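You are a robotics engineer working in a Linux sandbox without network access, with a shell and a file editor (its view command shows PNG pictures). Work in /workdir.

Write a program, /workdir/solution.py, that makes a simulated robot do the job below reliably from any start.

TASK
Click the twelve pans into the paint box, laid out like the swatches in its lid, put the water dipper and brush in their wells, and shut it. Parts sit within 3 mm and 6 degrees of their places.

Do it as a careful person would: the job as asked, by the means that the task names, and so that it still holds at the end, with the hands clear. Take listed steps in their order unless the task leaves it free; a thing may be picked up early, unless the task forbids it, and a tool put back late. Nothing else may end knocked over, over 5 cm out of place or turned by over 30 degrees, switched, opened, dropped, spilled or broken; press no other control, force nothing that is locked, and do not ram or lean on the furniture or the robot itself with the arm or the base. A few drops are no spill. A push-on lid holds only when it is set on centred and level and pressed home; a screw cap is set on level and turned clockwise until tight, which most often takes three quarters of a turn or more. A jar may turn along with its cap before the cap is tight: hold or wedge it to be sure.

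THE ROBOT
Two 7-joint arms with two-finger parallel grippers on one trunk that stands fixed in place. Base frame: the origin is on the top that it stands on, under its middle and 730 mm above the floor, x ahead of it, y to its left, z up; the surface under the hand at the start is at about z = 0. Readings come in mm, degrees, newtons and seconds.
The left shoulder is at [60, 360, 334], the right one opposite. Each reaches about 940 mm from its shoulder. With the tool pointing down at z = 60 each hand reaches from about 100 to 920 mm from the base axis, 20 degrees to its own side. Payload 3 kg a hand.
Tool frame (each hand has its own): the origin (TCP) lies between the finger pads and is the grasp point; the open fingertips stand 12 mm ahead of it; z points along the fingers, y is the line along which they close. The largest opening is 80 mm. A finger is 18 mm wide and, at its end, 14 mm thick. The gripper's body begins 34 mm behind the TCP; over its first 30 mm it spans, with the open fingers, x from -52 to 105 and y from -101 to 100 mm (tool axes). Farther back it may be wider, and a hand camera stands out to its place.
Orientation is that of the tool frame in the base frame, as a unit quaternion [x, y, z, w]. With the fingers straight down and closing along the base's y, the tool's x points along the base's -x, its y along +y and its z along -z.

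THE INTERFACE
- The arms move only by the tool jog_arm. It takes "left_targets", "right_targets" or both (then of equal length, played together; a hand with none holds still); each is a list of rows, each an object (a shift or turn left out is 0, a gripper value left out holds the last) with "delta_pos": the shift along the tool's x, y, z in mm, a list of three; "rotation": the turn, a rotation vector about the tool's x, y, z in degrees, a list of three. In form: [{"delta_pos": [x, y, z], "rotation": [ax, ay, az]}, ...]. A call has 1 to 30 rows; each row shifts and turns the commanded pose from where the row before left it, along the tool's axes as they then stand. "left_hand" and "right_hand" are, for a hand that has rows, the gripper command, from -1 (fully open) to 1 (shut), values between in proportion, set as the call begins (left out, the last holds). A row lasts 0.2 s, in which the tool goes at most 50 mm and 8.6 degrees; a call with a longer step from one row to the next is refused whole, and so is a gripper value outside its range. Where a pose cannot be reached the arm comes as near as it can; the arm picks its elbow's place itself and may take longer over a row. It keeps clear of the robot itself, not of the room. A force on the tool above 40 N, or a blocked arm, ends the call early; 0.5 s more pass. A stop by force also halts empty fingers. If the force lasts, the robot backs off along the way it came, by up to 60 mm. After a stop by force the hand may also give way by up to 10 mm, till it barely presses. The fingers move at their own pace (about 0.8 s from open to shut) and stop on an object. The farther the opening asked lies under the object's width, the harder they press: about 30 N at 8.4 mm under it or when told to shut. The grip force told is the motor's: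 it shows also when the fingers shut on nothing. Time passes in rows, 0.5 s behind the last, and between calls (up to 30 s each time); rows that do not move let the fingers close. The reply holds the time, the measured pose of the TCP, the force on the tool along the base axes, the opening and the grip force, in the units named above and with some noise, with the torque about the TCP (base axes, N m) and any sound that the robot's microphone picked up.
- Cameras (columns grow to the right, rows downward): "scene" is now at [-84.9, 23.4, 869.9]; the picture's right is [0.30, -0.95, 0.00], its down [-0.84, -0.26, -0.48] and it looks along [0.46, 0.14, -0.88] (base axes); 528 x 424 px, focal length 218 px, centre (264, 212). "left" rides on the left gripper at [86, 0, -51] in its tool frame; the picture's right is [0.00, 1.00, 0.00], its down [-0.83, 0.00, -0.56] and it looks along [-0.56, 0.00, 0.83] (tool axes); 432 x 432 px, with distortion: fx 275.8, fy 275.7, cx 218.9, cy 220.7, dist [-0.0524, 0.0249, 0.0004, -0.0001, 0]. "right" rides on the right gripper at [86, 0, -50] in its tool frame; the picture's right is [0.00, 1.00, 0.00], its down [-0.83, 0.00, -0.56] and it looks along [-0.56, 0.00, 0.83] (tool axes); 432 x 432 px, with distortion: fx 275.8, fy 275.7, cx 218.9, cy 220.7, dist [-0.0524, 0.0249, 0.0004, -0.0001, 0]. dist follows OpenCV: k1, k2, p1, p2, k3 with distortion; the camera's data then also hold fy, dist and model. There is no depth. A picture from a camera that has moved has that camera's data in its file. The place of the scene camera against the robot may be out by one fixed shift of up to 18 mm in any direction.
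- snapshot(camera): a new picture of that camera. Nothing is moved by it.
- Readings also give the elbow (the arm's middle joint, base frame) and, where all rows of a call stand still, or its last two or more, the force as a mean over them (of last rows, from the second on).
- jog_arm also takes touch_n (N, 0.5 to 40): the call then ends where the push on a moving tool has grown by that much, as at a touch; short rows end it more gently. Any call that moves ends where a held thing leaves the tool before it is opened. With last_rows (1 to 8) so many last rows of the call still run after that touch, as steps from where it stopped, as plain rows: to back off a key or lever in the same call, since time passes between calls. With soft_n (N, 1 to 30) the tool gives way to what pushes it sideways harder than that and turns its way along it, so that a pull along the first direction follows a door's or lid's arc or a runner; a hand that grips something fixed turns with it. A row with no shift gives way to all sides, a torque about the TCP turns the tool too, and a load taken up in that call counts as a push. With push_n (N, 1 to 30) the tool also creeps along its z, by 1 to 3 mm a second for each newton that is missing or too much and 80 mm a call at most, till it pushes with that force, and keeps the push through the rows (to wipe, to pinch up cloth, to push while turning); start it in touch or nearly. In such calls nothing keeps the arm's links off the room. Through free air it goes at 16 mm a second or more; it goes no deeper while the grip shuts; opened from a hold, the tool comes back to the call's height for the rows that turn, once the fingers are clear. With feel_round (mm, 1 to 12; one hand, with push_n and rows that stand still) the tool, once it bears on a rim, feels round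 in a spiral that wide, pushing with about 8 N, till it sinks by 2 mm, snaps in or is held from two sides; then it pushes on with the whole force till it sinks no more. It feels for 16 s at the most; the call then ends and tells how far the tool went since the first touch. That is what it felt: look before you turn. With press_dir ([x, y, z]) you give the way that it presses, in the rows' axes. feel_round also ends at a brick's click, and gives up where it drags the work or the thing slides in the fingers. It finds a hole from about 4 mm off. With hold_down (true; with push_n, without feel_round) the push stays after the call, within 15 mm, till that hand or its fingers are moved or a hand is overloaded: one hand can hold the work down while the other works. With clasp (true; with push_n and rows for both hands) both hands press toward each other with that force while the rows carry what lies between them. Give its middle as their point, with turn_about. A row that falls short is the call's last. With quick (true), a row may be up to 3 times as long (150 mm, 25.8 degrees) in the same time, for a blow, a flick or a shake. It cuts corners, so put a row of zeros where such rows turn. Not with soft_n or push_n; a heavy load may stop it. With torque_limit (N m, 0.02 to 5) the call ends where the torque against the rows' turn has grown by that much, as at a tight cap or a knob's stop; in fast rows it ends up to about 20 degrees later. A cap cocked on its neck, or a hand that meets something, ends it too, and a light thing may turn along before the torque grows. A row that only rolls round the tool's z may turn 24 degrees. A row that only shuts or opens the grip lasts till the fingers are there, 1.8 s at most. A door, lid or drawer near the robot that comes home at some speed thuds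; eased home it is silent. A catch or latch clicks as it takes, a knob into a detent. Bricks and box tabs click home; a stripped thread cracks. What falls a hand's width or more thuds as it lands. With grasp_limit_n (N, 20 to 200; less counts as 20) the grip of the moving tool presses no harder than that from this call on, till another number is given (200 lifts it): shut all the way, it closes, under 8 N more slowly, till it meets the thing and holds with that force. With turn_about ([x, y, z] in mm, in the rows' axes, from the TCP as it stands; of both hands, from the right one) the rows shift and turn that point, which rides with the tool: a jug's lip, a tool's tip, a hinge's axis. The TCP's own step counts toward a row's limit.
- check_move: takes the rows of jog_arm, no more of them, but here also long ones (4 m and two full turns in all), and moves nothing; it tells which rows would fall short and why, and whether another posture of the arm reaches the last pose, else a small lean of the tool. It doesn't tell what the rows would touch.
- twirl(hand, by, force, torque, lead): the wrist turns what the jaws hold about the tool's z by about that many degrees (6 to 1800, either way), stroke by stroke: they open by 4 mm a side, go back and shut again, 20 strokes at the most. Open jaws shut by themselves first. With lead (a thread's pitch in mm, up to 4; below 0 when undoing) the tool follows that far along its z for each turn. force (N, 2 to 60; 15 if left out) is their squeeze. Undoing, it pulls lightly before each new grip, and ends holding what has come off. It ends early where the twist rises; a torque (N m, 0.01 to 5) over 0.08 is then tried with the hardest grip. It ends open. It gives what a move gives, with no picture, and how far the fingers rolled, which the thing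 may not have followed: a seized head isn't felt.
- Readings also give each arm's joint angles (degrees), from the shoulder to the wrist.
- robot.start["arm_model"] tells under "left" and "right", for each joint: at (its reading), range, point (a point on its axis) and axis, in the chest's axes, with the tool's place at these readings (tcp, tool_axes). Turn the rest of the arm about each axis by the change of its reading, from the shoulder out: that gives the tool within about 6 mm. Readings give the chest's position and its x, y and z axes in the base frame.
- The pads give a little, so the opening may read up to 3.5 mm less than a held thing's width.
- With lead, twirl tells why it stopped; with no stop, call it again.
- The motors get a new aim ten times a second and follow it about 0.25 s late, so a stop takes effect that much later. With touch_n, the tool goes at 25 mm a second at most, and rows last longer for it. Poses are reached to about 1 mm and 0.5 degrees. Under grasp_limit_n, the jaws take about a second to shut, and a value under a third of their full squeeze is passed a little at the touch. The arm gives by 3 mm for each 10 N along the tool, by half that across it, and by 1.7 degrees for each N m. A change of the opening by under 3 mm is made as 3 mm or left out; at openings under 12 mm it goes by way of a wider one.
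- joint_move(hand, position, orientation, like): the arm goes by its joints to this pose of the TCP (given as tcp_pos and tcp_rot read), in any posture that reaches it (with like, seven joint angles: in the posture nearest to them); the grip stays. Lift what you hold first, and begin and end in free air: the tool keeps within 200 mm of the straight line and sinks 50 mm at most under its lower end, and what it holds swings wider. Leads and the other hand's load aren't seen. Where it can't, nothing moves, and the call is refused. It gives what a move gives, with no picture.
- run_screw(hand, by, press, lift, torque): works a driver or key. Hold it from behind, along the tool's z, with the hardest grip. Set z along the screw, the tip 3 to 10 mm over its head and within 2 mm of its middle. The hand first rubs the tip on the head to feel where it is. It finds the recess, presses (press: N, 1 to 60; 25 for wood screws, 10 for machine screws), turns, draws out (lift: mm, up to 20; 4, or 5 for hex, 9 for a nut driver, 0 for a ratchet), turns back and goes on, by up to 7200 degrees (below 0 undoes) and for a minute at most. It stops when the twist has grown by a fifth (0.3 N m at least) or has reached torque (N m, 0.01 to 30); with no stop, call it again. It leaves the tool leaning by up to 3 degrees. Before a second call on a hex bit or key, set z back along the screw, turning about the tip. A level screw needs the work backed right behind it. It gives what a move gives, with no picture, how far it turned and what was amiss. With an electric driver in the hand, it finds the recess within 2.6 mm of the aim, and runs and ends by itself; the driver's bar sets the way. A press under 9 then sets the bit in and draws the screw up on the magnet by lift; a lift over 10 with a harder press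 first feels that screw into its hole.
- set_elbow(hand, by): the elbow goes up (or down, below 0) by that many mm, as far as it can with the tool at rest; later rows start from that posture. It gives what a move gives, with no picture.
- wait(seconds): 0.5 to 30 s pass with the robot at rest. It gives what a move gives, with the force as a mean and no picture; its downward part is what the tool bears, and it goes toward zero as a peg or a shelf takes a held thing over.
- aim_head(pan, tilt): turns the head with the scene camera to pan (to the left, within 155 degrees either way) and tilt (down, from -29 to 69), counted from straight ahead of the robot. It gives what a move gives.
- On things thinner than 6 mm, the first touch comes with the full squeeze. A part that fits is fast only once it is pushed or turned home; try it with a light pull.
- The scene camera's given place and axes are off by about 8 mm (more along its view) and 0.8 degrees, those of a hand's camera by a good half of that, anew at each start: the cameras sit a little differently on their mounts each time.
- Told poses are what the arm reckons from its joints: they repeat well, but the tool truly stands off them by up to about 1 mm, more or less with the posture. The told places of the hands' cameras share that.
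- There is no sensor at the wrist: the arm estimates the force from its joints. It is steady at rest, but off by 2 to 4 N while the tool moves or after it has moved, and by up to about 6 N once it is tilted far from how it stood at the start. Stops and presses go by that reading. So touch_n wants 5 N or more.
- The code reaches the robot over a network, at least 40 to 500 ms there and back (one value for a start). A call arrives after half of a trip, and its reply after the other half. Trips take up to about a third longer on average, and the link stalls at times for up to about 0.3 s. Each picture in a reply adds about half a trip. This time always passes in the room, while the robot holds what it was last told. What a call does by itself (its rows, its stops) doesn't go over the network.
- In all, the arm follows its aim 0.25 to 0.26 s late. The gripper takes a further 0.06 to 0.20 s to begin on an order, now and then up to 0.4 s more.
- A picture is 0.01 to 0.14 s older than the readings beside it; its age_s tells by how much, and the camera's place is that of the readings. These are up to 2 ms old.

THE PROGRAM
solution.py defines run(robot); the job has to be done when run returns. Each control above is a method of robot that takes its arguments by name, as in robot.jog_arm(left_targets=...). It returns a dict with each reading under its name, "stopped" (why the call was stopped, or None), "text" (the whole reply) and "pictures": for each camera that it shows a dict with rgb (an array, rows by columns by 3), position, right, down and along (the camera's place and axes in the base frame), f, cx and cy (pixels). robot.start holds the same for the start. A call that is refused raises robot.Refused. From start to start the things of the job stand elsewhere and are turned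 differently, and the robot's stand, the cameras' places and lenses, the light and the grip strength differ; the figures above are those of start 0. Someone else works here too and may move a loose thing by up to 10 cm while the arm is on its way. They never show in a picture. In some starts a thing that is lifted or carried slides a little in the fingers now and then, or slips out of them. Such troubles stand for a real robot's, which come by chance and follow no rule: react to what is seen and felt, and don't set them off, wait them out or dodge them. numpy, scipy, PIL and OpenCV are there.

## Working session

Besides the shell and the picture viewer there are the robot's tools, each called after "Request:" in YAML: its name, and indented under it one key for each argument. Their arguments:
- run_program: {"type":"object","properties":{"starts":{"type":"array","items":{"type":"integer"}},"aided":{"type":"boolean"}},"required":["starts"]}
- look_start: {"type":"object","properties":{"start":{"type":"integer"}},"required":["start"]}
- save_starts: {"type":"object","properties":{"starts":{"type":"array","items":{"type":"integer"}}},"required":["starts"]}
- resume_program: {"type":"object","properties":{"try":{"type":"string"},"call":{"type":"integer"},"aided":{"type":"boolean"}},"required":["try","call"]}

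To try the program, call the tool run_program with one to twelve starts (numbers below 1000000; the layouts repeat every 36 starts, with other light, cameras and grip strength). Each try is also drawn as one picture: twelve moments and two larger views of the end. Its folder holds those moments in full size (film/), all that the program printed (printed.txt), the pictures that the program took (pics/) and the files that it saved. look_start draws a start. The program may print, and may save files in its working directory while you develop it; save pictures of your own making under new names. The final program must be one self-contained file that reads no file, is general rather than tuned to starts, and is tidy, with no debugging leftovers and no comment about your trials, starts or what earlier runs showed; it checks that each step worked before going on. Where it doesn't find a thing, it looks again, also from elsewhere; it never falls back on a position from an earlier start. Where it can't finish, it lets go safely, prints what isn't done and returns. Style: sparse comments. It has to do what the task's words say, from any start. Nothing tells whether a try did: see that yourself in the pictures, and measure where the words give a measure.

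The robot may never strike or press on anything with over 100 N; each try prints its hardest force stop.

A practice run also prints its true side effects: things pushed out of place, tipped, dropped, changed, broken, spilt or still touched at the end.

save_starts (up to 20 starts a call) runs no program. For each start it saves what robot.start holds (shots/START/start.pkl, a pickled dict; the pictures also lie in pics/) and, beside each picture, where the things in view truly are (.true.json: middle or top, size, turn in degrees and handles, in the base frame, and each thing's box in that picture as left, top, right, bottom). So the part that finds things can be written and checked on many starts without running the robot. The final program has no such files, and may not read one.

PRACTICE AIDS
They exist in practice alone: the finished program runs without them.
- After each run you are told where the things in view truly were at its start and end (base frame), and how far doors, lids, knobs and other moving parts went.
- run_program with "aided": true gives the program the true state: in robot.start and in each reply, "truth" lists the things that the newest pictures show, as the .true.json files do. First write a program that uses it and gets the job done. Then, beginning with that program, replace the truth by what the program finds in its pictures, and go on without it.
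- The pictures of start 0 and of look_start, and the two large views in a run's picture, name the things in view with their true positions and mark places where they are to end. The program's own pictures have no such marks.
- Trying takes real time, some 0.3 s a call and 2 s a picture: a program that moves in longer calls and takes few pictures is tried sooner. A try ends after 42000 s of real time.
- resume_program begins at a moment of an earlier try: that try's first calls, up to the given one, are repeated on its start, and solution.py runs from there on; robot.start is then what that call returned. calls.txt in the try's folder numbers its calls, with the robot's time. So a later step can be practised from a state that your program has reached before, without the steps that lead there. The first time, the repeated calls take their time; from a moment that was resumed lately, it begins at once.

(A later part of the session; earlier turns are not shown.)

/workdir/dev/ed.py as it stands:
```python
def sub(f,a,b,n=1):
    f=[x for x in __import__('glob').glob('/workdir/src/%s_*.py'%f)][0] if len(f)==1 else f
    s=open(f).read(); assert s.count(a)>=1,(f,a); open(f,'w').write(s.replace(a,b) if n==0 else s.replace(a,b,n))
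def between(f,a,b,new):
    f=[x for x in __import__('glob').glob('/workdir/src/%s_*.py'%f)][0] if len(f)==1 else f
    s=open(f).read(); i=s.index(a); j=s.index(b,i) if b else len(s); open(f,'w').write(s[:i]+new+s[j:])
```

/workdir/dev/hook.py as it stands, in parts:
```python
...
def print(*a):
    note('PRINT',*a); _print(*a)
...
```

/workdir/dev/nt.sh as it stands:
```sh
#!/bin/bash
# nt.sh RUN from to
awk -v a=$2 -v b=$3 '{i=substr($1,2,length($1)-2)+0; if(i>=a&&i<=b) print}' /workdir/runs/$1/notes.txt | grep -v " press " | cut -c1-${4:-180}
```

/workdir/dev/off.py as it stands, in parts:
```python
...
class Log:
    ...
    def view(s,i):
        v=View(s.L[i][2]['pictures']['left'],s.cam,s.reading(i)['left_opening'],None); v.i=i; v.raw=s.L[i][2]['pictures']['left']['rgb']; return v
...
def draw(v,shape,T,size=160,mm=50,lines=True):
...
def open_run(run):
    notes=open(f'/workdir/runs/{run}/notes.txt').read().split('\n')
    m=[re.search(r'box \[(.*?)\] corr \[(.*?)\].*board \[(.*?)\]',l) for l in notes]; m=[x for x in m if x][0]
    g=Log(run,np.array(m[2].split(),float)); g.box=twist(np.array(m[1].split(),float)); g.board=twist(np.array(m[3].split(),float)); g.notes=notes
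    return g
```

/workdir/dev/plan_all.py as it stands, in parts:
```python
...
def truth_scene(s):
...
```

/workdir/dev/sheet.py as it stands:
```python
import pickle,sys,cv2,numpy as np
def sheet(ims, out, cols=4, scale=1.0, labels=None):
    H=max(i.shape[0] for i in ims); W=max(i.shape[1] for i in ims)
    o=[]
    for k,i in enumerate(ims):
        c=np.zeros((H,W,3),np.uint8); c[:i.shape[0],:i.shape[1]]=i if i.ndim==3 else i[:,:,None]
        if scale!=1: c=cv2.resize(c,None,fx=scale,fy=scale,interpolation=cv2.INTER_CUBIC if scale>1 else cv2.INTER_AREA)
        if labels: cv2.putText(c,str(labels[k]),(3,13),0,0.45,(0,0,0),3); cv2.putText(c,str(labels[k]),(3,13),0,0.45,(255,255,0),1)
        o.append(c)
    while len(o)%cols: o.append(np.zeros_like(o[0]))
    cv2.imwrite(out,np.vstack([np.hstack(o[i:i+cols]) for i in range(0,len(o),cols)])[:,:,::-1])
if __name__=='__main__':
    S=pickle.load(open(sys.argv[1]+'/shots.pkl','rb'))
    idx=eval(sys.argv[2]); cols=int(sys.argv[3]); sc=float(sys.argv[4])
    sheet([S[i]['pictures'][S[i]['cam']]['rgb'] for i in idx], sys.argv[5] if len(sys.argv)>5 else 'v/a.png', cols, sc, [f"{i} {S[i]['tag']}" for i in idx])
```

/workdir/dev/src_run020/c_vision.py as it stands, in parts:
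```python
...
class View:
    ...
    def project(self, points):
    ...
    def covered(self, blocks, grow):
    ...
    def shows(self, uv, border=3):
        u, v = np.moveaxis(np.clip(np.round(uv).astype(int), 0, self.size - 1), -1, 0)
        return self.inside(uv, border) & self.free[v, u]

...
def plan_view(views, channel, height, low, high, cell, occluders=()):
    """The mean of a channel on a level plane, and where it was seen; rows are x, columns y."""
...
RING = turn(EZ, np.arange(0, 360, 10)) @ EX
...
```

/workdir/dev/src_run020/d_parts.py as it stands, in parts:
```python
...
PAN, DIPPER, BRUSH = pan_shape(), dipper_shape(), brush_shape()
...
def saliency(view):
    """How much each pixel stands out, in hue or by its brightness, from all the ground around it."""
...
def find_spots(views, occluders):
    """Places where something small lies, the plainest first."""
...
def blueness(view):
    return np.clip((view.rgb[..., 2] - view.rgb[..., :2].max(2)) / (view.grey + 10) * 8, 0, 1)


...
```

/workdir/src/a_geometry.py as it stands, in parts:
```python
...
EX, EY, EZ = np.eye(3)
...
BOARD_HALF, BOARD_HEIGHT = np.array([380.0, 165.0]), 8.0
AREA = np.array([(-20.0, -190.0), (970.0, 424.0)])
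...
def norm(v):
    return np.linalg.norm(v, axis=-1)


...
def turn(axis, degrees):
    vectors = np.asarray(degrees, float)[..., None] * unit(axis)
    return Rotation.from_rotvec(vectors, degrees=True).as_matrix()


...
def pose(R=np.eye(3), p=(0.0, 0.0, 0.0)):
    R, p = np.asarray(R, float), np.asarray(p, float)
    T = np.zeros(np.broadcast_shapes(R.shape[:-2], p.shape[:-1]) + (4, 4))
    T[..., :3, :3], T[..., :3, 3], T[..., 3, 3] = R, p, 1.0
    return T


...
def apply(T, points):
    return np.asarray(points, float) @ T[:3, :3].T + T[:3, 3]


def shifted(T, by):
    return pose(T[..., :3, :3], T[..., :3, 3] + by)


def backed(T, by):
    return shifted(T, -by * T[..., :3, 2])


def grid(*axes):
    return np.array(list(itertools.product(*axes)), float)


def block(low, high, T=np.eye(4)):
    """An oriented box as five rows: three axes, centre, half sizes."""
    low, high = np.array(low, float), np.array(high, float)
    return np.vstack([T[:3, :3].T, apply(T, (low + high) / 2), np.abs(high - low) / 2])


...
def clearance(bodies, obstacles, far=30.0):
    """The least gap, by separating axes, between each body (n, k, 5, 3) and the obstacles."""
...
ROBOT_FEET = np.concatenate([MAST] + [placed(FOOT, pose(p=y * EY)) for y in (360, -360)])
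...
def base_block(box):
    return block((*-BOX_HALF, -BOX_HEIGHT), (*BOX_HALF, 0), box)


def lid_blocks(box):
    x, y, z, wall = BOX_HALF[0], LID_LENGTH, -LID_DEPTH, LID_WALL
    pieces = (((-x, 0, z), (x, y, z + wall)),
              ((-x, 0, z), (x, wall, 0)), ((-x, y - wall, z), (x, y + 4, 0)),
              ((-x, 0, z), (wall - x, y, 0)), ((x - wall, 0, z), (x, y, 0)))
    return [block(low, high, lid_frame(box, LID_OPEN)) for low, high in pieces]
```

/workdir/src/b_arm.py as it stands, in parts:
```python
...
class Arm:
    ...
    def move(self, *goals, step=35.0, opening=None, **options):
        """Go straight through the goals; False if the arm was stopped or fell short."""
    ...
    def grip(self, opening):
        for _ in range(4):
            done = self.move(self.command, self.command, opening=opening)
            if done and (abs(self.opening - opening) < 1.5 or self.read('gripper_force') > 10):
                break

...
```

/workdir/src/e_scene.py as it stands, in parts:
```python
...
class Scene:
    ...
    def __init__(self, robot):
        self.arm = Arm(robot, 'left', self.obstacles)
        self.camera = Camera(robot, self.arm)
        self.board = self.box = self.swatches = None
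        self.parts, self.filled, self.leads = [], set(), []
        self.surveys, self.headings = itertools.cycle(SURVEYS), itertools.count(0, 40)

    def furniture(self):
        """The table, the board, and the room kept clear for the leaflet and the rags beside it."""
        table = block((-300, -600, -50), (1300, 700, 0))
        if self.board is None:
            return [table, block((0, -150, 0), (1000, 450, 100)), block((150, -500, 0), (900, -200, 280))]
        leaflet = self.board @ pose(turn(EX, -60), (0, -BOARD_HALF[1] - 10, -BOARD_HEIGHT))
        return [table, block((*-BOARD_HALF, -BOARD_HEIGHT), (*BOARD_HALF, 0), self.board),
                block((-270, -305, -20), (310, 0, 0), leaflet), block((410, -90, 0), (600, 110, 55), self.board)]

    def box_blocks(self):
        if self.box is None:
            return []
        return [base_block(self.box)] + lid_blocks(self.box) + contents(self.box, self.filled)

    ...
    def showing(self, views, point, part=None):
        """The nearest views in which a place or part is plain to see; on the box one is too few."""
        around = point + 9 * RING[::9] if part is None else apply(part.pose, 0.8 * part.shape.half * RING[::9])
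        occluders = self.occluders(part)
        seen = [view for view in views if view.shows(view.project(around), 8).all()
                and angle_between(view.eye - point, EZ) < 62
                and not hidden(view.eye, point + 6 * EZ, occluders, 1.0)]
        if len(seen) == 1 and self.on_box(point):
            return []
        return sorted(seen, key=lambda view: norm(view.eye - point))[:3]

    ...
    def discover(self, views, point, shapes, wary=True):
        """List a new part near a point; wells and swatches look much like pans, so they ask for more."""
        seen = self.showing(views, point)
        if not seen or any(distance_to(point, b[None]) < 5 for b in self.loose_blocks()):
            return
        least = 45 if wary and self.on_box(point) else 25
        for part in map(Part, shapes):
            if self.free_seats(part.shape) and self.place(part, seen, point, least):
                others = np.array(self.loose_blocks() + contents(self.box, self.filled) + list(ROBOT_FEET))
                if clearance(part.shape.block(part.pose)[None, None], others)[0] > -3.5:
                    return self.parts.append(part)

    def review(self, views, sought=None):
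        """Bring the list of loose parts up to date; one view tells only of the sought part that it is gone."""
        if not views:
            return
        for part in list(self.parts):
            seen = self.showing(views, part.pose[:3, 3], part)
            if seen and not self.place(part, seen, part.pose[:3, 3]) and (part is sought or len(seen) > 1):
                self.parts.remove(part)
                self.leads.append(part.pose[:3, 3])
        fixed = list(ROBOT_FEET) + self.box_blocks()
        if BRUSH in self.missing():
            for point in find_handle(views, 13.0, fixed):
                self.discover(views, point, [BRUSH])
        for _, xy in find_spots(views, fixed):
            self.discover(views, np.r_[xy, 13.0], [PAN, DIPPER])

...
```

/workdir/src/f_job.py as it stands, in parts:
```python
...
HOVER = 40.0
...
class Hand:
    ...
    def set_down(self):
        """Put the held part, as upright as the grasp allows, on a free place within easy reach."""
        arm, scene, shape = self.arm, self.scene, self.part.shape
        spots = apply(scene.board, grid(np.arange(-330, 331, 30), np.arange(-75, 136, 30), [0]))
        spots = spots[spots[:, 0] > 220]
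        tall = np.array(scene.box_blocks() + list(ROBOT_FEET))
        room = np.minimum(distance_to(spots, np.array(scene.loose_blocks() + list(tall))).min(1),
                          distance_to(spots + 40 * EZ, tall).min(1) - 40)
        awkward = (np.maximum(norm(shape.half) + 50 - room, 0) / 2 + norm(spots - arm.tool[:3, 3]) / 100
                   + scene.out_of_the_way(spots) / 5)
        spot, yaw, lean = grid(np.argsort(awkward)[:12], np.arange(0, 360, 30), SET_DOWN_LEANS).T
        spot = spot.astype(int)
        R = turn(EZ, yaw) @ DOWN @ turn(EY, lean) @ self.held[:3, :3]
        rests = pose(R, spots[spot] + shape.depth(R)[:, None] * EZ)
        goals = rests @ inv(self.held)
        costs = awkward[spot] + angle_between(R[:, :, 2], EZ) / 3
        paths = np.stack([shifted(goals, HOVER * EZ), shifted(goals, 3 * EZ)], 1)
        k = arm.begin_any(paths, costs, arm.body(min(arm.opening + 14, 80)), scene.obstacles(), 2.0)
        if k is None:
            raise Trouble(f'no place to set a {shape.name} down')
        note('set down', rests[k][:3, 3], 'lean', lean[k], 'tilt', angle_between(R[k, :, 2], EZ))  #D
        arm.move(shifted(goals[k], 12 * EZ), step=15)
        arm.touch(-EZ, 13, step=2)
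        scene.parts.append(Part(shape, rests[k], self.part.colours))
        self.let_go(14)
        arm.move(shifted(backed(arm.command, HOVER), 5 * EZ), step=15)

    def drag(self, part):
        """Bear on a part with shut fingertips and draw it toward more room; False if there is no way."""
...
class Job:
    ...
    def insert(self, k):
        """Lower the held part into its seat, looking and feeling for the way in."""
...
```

View /workdir/v/a.png

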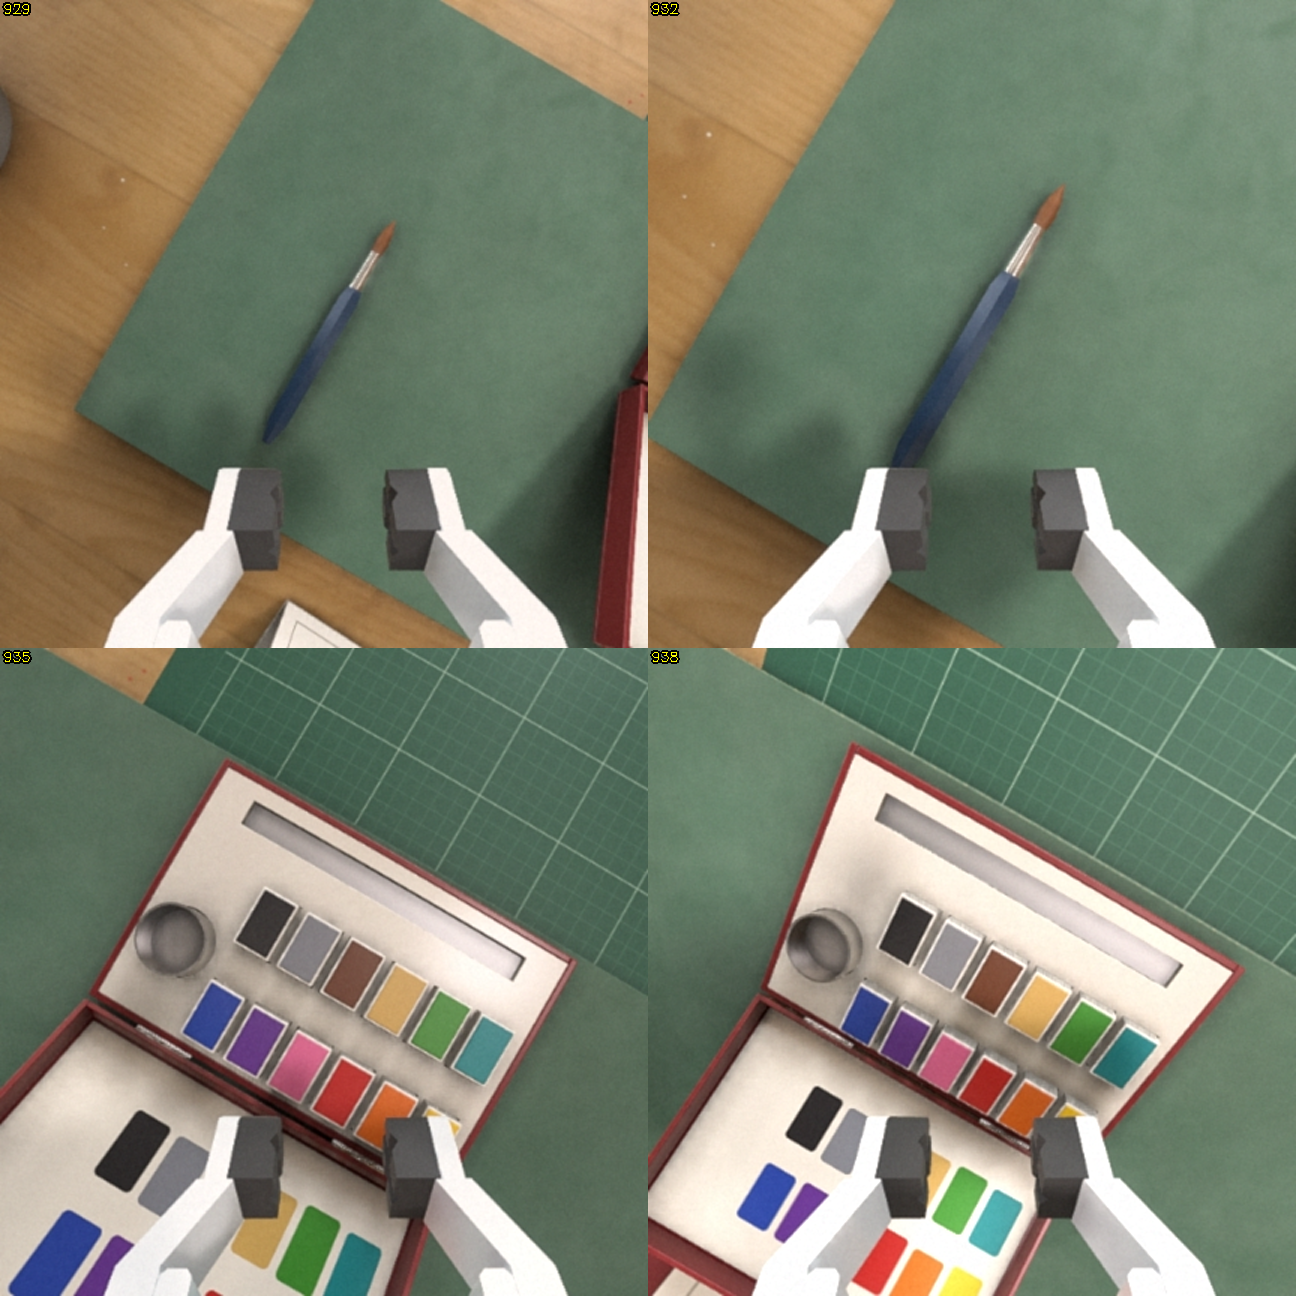

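```bash
cd /workdir && dev/nt.sh 024_start92 40 110 120 | grep "place pan"; grep -n "STOW\|PRINT" runs/024_start92/notes.txt | cut -c1-100
```

```text
[49]   place pan [865.48  90.56  14.22] tilt 0 ev 168 m 0.60 2 0
[49]   place pan [262.45  -2.96  14.43] tilt 180 ev 27 m 0.33 2 0
[49]   place pan [547.78 245.62   6.44] tilt 0 ev 280 m 0.72 3 0
[49]   place pan [688.1  261.93   6.25] tilt 0 ev 261 m 0.82 3 0
[49]   place pan [614.72 273.1    6.27] tilt 0 ev 257 m 0.79 3 0
[49]   place pan [289.32  52.37  14.4 ] tilt 0 ev 184 m 0.79 2 0
[49]   place pan [226.37  96.21  14.38] tilt 0 ev 192 m 0.69 2 0
[49]   place pan [390.18 146.32  14.25] tilt 0 ev 274 m 0.81 3 0
[49]   place pan [236.23 144.35  14.21] tilt 0 ev 307 m 0.87 3 0
[49]   place pan [308.11 256.97   6.34] tilt 0 ev 193 m 0.81 2 0
[49]   place pan [610.1  201.96   6.24] tilt 0 ev 267 m 0.62 3 0
[49]   place pan [915.37 145.38  14.39] tilt 0 ev 180 m 0.70 2 0
[82]   place pan [865.42  90.43  14.26] tilt 0 ev 463 m 0.79 3 2
[82]   place pan [547.83 245.94   5.99] tilt 0 ev 566 m 0.79 3 3
[82]   place pan [688.16 261.87   6.18] tilt 0 ev 425 m 0.76 2 3
[82]   place pan [614.87 273.27   6.06] tilt 0 ev 538 m 0.82 3 3
[82]   place pan [289.19  52.27  14.18] tilt 0 ev 385 m 0.84 2 2
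[82]   place pan [226.24  96.24  14.24] tilt 0 ev 495 m 0.82 3 2
[82]   place pan [390.21 146.34  14.09] tilt 0 ev 462 m 0.82 2 3
[82]   place pan [236.22 144.38  14.14] tilt 0 ev 601 m 0.85 3 3
[82]   place pan [308.14 256.97   6.15] tilt 0 ev 470 m 0.84 3 2
[82]   place pan [610.13 202.03   6.16] tilt 0 ev 466 m 0.71 2 3
[82]   place pan [915.36 145.44  14.34] tilt 0 ev 371 m 0.79 2 2
[106]   place pan [865.34  90.4   14.4 ] tilt 0 ev 462 m 0.82 2 3
[106]   place pan [547.98 246.04   6.19] tilt 0 ev 580 m 0.86 3 3
[106]   place pan [688.18 261.81   6.14] tilt 0 ev 460 m 0.79 2 3
[106]   place pan [614.99 273.28   6.1 ] tilt 0 ev 538 m 0.83 3 3
[106]   place pan [289.17  52.31  14.13] tilt 0 ev 465 m 0.79 2 3
[106]   place pan [226.19  96.27  14.11] tilt 0 ev 489 m 0.81 2 3
[106]   place pan [390.2  146.37  13.95] tilt 0 ev 549 m 0.85 3 3
[106]   place pan [236.14 144.34  13.99] tilt 0 ev 600 m 0.85 3 3
[106]   place pan [308.13 256.99   6.17] tilt 0 ev 473 m 0.84 2 3
[106]   place pan [610.21 202.12   6.18] tilt 0 ev 501 m 0.85 2 3
[106]   place pan [915.26 145.41  14.38] tilt 0 ev 472 m 0.83 2 3
59:[130] STOW pan 9 0.00 [609.93 202.33   6.23] 8 t 303.20
78:[168] STOW pan 5 0.00 [547.79 246.06   6.44] 11 t 364.70
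96:[203] STOW pan 0 0.00 [390.32 146.25  14.02] 9 t 420.00
114:[241] STOW pan 11 0.00 [423.27  83.28  14.27] 2 t 478.60
131:[280] STOW pan 3 0.00 [614.59 273.3    6.4 ] 12 t 537.00
151:[319] STOW pan 7 0.00 [687.93 261.76   6.22] 9 t 596.80
169:[354] STOW pan 10 0.00 [865.18  90.22  14.55] 8 t 652.30
177:[376] STOW pan 10 0.00 [340.26 -65.26  14.48] 9 t 692.80
197:[417] STOW pan 6 0.00 [289.41  52.17  13.77] 8 t 755.60
215:[452] STOW pan 8 0.00 [915.56 145.14  13.83] 8 t 813.70
222:[472] STOW pan 8 0.00 [337.38 148.5   16.43] 9 t 846.70
228:[487] PRINT Trying again: the pan has slid in the fingers.
234:[502] STOW pan 8 0.00 [340.45  84.35  14.52] 10 t 891.70
252:[541] STOW pan 1 0.00 [308.15 257.03   6.34] 8 t 951.00
260:[559] STOW pan 1 0.00 [340.26 145.3   14.46] 9 t 980.80
278:[598] STOW pan 2 0.00 [236.79 144.07  14.11] 14 t 1039.60
285:[616] STOW pan 2 0.00 [310.64 114.5   14.45] 15 t 1068.20
302:[657] STOW pan 4 0.00 [226.89  96.09  13.99] 13 t 1130.10
319:[693] STOW dipper 12 0.00 [263.61  -3.03  16.17] 0 t 1187.20
330:[721] STOW brush 13 0.00 [879.36 -11.54  13.48] 0 t 1233.20
336:[741] STOW brush 13 0.00 [281.08  55.06  13.35] 0 t 1272.00
367:[789] PRINT The paint box is filled and shut.
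368:[789] PRINT cpu 183 s, wall 1359 s, 790 calls, 112 pictures
```

```bash
cd /workdir && cat > /tmp/t.py <<'P'
import sys; sys.path.insert(0,'/workdir/dev')
from off import *
g=open_run('024_start92')
P=np.array([423.3,83.3,14.3])
fixed=list(ROBOT_FEET)+[base_block(g.box)]+lid_blocks(g.box)
ims=[];labs=[]
for lo,hi in ((0,49),(53,82),(83,106),(200,203)):
    V=[g.view(i) for i in g.snaps if lo<=i<=hi]
    low,high=AREA
    im,_=plan_view(V,saliency,13.0,low,high,2.0,fixed)
    d=cv2.GaussianBlur(im,(0,0),3.5)-cv2.GaussianBlur(im,(0,0),12)
    i,j=((P[:2]-low)/2).astype(int)
    S=find_spots(V,fixed)
    print(lo,hi,'score',d[i-5:i+6,j-5:j+6].max().round(3),'n spots',len(S),np.array([s for s,_ in S]))
    for v in V:
        if v.shows(v.project(P)) and len(ims)<32:
            ims.append(draw(v,PAN,pose(p=P),160,110,False)); labs.append(v.i)
            v.raw=np.dstack([np.uint8(saliency(v)*255)]*3); ims.append(draw(v,PAN,pose(p=P),160,110,False)); labs.append(v.i)
sheet(ims,'v/a.png',8,1,labs)
P
python3 /tmp/t.py
```

```text
0 49 score 0.029 n spots 46 [0.69 0.69 0.67 0.67 0.67 0.66 0.66 0.65 0.65 0.64 0.6  0.5  0.47 0.45 0.45 0.45 0.42 0.42 0.36 0.32 0.32 0.32 0.28 0.27 0.27 0.24 0.23 0.22 0.22 0.2  0.2  0.19 0.19
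 0.13 0.13 0.11 0.11 0.11 0.11 0.1  0.1  0.09 0.09 0.09 0.09 0.08]
53 82 score 0.127 n spots 39 [0.69 0.67 0.66 0.66 0.66 0.66 0.65 0.65 0.64 0.63 0.59 0.53 0.52 0.51 0.5  0.43 0.33 0.32 0.3  0.29 0.28 0.26 0.26 0.25 0.22 0.2  0.18 0.17 0.17 0.13 0.13 0.12 0.11
 0.11 0.11 0.1  0.09 0.09 0.08]
83 106 score 0.055 n spots 46 [0.69 0.69 0.67 0.66 0.66 0.66 0.66 0.66 0.65 0.64 0.6  0.5  0.49 0.48 0.46 0.45 0.44 0.42 0.35 0.35 0.32 0.29 0.24 0.21 0.21 0.19 0.19 0.19 0.19 0.18 0.18 0.16 0.12
 0.12 0.12 0.11 0.11 0.11 0.11 0.1  0.1  0.09 0.09 0.09 0.08 0.08]
200 203 score 0.146 n spots 3 [0.67 0.4  0.15]
```

View /workdir/v/a.png

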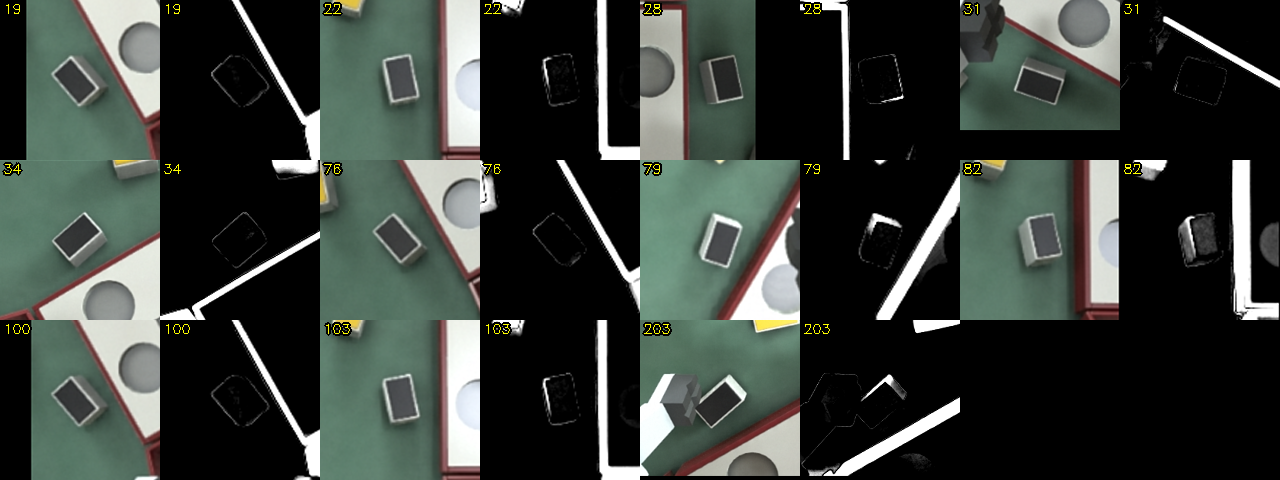

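```bash
cd /workdir && cat > dev/spots_eval.py <<'P'
import sys; sys.path.insert(0,'/workdir/dev')
from plan_all import *
import os
for d in sorted(glob.glob('/workdir/runs/%s*'%sys.argv[1])):
    if not os.path.exists(d+'/log.pkl'): continue
    run=d.split('/')[-1]; g=open_run(run); s=int(run.split('start')[1]); sc=truth_scene(s%36)
    hi=int(re.match(r'\[(\d+)\]',[l for l in g.notes if 'corr' in l][0])[1])
    fixed=list(ROBOT_FEET)+[base_block(g.box)]+lid_blocks(g.box)
    V=[g.view(i) for i in g.snaps if i<hi]
    S=find_spots(V,fixed); out=[]
    for p in sc.parts:
        if p.shape is BRUSH: continue
        sco,xy=min(S,key=lambda x:norm(x[1]-p.pose[:2,3])); out.append((round(float(sco),2) if norm(xy-p.pose[:2,3])<14 else 0,int(norm(xy-p.pose[:2,3])),p.name[:5]))
    print(s,len(S),sorted(out)[:4],'max off',max(o[1] for o in out))
P
python3 dev/spots_eval.py 024; python3 - <<'P'
import sys; sys.path.insert(0,'dev')
from ed import *
between('d',"def saliency(view):","def blueness(",'''def saliency(view, occluders):
    """How much each pixel stands out, in hue or by its brightness, from all the bare ground around it."""
    logs = np.log(view.rgb + 12)
    r, g, b = np.moveaxis(logs, 2, 0)
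    features = np.dstack([r - g, b - (r + g) / 2, logs.mean(2) - 4.7, view.covered(occluders, 2)])
    shrink = min(view.eye[2] / 800, 0.5)
    small = cv2.resize(features, None, fx=shrink, fy=shrink, interpolation=cv2.INTER_AREA)
    ground = cv2.medianBlur(np.clip(small * 100 + 128, 0, 255).astype(np.uint8), 25)
    least = np.inf
    for dx, dy in grid((-13, 0, 13), (-13, 0, 13)):
        near = cv2.warpAffine(ground, np.array([[1, 0, dx], [0, 1, dy]]) / shrink, tuple(view.size),
                              borderMode=cv2.BORDER_REPLICATE)
        odd = features - (near.astype(np.float32) - 128) / 100
        least = np.minimum(least, norm(odd[..., :2]) + 0.5 * np.maximum(odd[..., 2] - 0.15, 0)
                           + np.maximum(-odd[..., 3], 0))
    return np.clip((least - 0.05) / 0.15, 0, 1)


def find_spots(views, occluders):
    """Places where something small lies, the plainest first."""
    (low, high), cell = AREA, 2.0
    image, _ = plan_view(views, lambda view: saliency(view, occluders), 13.0, low, high, cell, occluders)
    image = cv2.GaussianBlur(image, (0, 0), 3.5) - cv2.GaussianBlur(image, (0, 0), 12)
    tops = np.argwhere((image == cv2.dilate(image, np.ones((13, 13)))) & (image > 0.08))
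    return sorted(((image[i, j], np.array([i, j]) * cell + low) for i, j in tops), key=lambda s: -s[0])


''')
P
echo; python3 dev/spots_eval.py 024
```

```text
61 42 [(0.25, 7, 'black'), (0.55, 1, 'gray '), (0.61, 3, 'yello'), (0.65, 2, 'blue ')] max off 7
62 33 [(0.57, 1, 'gray '), (0.59, 5, 'green'), (0.6, 2, 'water'), (0.62, 3, 'black')] max off 5
63 42 [(0.57, 1, 'orang'), (0.62, 2, 'teal '), (0.63, 0, 'black'), (0.63, 2, 'water')] max off 2
65 45 [(0.55, 7, 'water'), (0.62, 1, 'teal '), (0.63, 1, 'orang'), (0.64, 1, 'yello')] max off 7
66 36 [(0.39, 4, 'black'), (0.59, 4, 'pink '), (0.62, 2, 'gray '), (0.64, 2, 'orang')] max off 4
67 37 [(0.33, 5, 'beige'), (0.54, 5, 'black'), (0.6, 5, 'blue '), (0.61, 2, 'yello')] max off 5
68 41 [(0.39, 10, 'water'), (0.67, 1, 'gray '), (0.67, 2, 'green'), (0.67, 2, 'pink ')] max off 10
69 46 [(0.55, 4, 'black'), (0.6, 1, 'blue '), (0.61, 3, 'yello'), (0.62, 2, 'orang')] max off 6
70 52 [(0.21, 9, 'black'), (0.54, 4, 'gray '), (0.59, 2, 'blue '), (0.59, 2, 'orang')] max off 9
92 44 [(0, 72, 'black'), (0.32, 7, 'beige'), (0.6, 0, 'brown'), (0.64, 1, 'orang')] max off 72

61 43 [(0.44, 5, 'black'), (0.55, 1, 'gray '), (0.63, 2, 'yello'), (0.67, 1, 'orang')] max off 5
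62 33 [(0.57, 1, 'gray '), (0.6, 2, 'water'), (0.62, 1, 'black'), (0.64, 2, 'orang')] max off 3
63 45 [(0.57, 1, 'orang'), (0.62, 2, 'teal '), (0.63, 2, 'water'), (0.64, 0, 'black')] max off 2
65 47 [(0.55, 7, 'water'), (0.62, 1, 'teal '), (0.63, 1, 'orang'), (0.64, 2, 'red p')] max off 7
66 37 [(0.62, 2, 'gray '), (0.63, 3, 'black'), (0.64, 2, 'orang'), (0.65, 3, 'yello')] max off 3
67 40 [(0.33, 5, 'beige'), (0.54, 5, 'black'), (0.62, 1, 'orang'), (0.63, 1, 'yello')] max off 5
68 42 [(0.39, 10, 'water'), (0.67, 1, 'gray '), (0.67, 2, 'green'), (0.68, 1, 'beige')] max off 10
69 47 [(0.55, 4, 'black'), (0.62, 2, 'orang'), (0.63, 1, 'yello'), (0.63, 2, 'blue ')] max off 6
70 56 [(0.48, 3, 'black'), (0.54, 4, 'gray '), (0.59, 2, 'orang'), (0.6, 1, 'teal ')] max off 5
92 48 [(0.32, 7, 'beige'), (0.48, 1, 'black'), (0.64, 1, 'orang'), (0.65, 0, 'brown')] max off 7
```

```bash
cd /workdir && python3 - <<'P'
import sys; sys.path.insert(0,'dev')
from ed import *
between('e',"    def furniture(self):","    def box_blocks(",'''    def props(self):
        """The room kept clear for the leaflet and the rags beside the board."""
        leaflet = self.board @ pose(turn(EX, -60), (0, -BOARD_HALF[1] - 10, -BOARD_HEIGHT))
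        return [block((-270, -305, -20), (310, 0, 0), leaflet), block((410, -90, 0), (600, 110, 55), self.board)]

    def furniture(self):
        table = block((-300, -600, -50), (1300, 700, 0))
        if self.board is None:
            return [table, block((0, -150, 0), (1000, 450, 100)), block((150, -500, 0), (900, -200, 280))]
        return [table, block((*-BOARD_HALF, -BOARD_HEIGHT), (*BOARD_HALF, 0), self.board)] + self.props()

''')
sub('e',"fixed = list(ROBOT_FEET) + self.box_blocks()\n","fixed = list(ROBOT_FEET) + self.props() + self.box_blocks()\n")
sub('e',"apply(part.pose, 0.8 * part.shape.half * RING[::9])","apply(part.pose, part.shape.half * RING[::9])")
sub('e',"        self.parts, self.filled, self.leads = [], set(), []\n","        self.parts, self.vanished, self.filled, self.leads = [], [], set(), []\n")
sub('e',"""                self.parts.remove(part)
                self.leads.append(part.pose[:3, 3])
""","""                self.parts.remove(part)
                self.vanished.append(part)
                self.leads.append(part.pose[:3, 3])
""")
sub('e',"""                if clearance(part.shape.block(part.pose)[None, None], others)[0] > -3.5:
                    return self.parts.append(part)
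""","""                if clearance(part.shape.block(part.pose)[None, None], others)[0] > -3.5:
                    return self.enlist(part)

    def enlist(self, part):
        """A part that turns up where it seemed gone counts as a failure, so that it is tackled anew."""
        for old in self.vanished:
            if old.shape is part.shape and norm((old.pose - part.pose)[:3, 3]) < 8:
                part.failures = old.failures + 1
        self.parts.append(part)
""")
sub('f',"""        arm.move(shifted(backed(arm.command, HOVER), 5 * EZ), step=15)
""","""        arm.move(shifted(backed(arm.command, HOVER), 5 * EZ), step=15)
        arm.grip(80)
""")
sub('dev/spots_eval.py',"fixed=list(ROBOT_FEET)+","sc.board=g.board; fixed=list(ROBOT_FEET)+sc.props()+")
P
python3 dev/spots_eval.py 024; dev/nt.sh 024_start63 505 560 150 | grep -v "place.*m 0.[789]"; dev/nt.sh 024_start67 750 830 150 | grep -v "place.*m 0.[789]"
```

```text
61 43 [(0.44, 5, 'black'), (0.55, 1, 'gray '), (0.63, 2, 'yello'), (0.67, 1, 'orang')] max off 5
62 33 [(0.57, 1, 'gray '), (0.6, 2, 'water'), (0.62, 1, 'black'), (0.64, 2, 'orang')] max off 3
63 45 [(0.57, 1, 'orang'), (0.62, 2, 'teal '), (0.63, 2, 'water'), (0.64, 0, 'black')] max off 2
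65 47 [(0.55, 7, 'water'), (0.62, 1, 'teal '), (0.63, 1, 'orang'), (0.64, 2, 'red p')] max off 7
66 37 [(0.62, 2, 'gray '), (0.63, 3, 'black'), (0.64, 2, 'orang'), (0.65, 3, 'yello')] max off 3
67 40 [(0.33, 5, 'beige'), (0.54, 5, 'black'), (0.62, 1, 'orang'), (0.63, 1, 'yello')] max off 5
68 42 [(0.39, 10, 'water'), (0.67, 1, 'gray '), (0.67, 2, 'green'), (0.68, 1, 'beige')] max off 10
69 47 [(0.55, 4, 'black'), (0.62, 2, 'orang'), (0.63, 1, 'yello'), (0.63, 2, 'blue ')] max off 6
70 56 [(0.48, 3, 'black'), (0.54, 4, 'gray '), (0.59, 2, 'orang'), (0.6, 1, 'teal ')] max off 5
92 48 [(0.32, 7, 'beige'), (0.48, 1, 'black'), (0.64, 1, 'orang'), (0.65, 0, 'brown')] max off 7
[507]   gripped 29.10 30.00 [-0.09  0.03  0.03]
[510]    call joint_move ['stopped (left hand): the held thing left the tool; the commanded pose is now the measured one']
[510] PRINT Trying again: the part slipped out of the fingers.
[515]   track box [-0.02 -0.18  0.12  0.03  0.12 -0.1 ] 0.86
[518]   place pan [337.69 234.75   9.53] tilt 16 ev 69 m 0.33 1 1
[518]   place pan [337.45 186.85  11.2 ] tilt 29 ev 61 m 0.31 1 0
[521]   place pan [334.75 186.48  11.23] tilt 22 ev 69 m 0.44 1 0
[524]   place pan [330.56 191.56   6.54] tilt 0 ev 91 m 0.45 1 1
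[524] STOW pan 10 1.64 [330.56 191.56   6.54] 2 t 704.00
[524] PRINT Trying again: the colour of a pan is in doubt.
[529]   track box [-0.12  0.49  0.06  0.19 -0.07  0.  ] 0.81
[532] STOW pan 1 0.00 [ 71.64 103.27  14.34] 4 t 715.00
[534] grasp left FETCH [  -4.52   -2.01    9.95 -154.91  -32.93  -64.17] cost 24.64 lean 45.00 [ 59.6  10.    1.9 162.4  58.   48.2   9.1]
[537]   hover [ 0.02  0.09 -0.28 -0.01 -0.01  0.02] 0.95 [ 71.59 103.19  14.06]
[540]   gripped 33.90 35.13 [ 0.23 -0.27 -0.19]
[543] set down [242.    57.    14.55] lean 45.00 tilt 0.18
[550] STOW pan 1 0.00 [242.25  57.12  14.49] 5 t 740.80
[552] grasp left direct [  0.   0.  12. 180.  -0.   0.] cost 0.00 lean 0.00 [ 59.    6.7   0.  163.5   0.4   9.8  34.6]
[555]   hover [ 0.   -0.01 -0.3  -0.01 -0.03 -0.08] 0.93 [242.25  57.13  14.19]
[558]   gripped 29.10 30.00 [ 0.45 -0.43 -0.09]
[751]   gripped 32.70 34.00 [0.09 0.   0.58]
[754]    call joint_move ['stopped (left hand): the held thing left the tool; the commanded pose is now the measured one']
[754] PRINT Trying again: the part slipped out of the fingers.
[759]   track box [ 0.31 -0.16 -0.01  0.19  0.09 -0.  ] 0.85
[762]   place dipper [406.26  34.53  16.56] tilt 0 ev 79 m 0.51 1 0
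[766]   place dipper [406.09  34.22  16.7 ] tilt 0 ev 164 m 0.66 1 1
[766] STOW dipper 12 0.00 [406.09  34.22  16.7 ] 0 t 1066.90
[769] grasp left direct [   0.      0.     11.     46.59 -173.87   -0.  ] cost 0.00 lean 0.00 [ 46.1  18.4  -2.5 141.7   2.3  19.6  10.5]
[772]   hover [-0.02 -0.05 -0.23 -0.03  0.02  0.09] 0.58 [406.03  34.22  16.47]
[772] PRINT Trying again: the dipper does not lie as it did.
[777]   track box [ 0.09 -0.09  0.26  0.01 -0.12  0.06] 0.85
[780]   place dipper [405.99  34.28  16.36] tilt 0 ev 210 m 0.61 1 2
[780] STOW dipper 12 0.00 [405.99  34.28  16.36] 0 t 1083.50
[782] grasp left direct [  0.     0.    11.    90.   155.88   0.  ] cost 0.00 lean 0.00 [ 43.3  18.6   0.  141.4   0.1  20.  -14.4]
[785]   hover [-0.05 -0.01 -0.16 -0.03 -0.03  0.05] 0.56 [405.95  34.27  16.21]
[788]   gripped 32.40 34.00 [-0.5  -0.06  0.24]
[795]   track box [ 0.19  0.6  -0.81 -0.04  0.02 -0.02] 0.86
[795]   held [  0.29   0.   -11.19   0.07  -0.14   0.  ] slide [-0.03  0.07  0.03] [0.01 0.64 0.  ] [64.55 63.77 -1.36]
[800]   above [-0.15  0.17 -0.59] [0.01 0.08 0.21]
[801]   touch [ 0.15  0.26 -0.09] [-1.5  0.  -0.4]
[806]   track box [-0.21 -0.16  0.13  0.02  0.07  0.02] 0.84
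[806]   seated 12 [-0.36  0.42 -0.11 -0.91 -1.1  -0.05] [76.28  0.64]
[810]   place brush [795.07 -78.97  13.74] tilt 0 ev 356 m 0.51 1 3
[810] STOW brush 13 0.00 [795.07 -78.97  13.74] 0 t 1122.60
[814] grasp left FETCH [  12.68    0.     10.47 -176.54    0.     35.12] cost 17.33 lean 22.49 [ 24.2  66.5   7.2  59.5  10.5  36.  -43. ]
[817]   hover [-0.32  0.29  0.03  0.01 -0.16  0.14] 0.52 [794.97 -79.39  13.77]
[820]   gripped 11.90 12.50 [ 0.24  0.17 -0.07]
[825] set down [282.   -65.    15.46] lean -21.00 tilt 1.49  File "<stdin>", line 26
    ""","""                if clearance(part.shape.block(part.pose)[None, None], others)[0] > -3.5:
        ^^^^^^^^^^^^^^^^^^^^^^^^^^^^^^^^^^^^^^^^^^^^^^^^^^^^^^^^^^^^^^^^^^^^^^^^^^^^^^^^^^^^^^^^^^^
SyntaxError: invalid syntax. Perhaps you forgot a comma?
```

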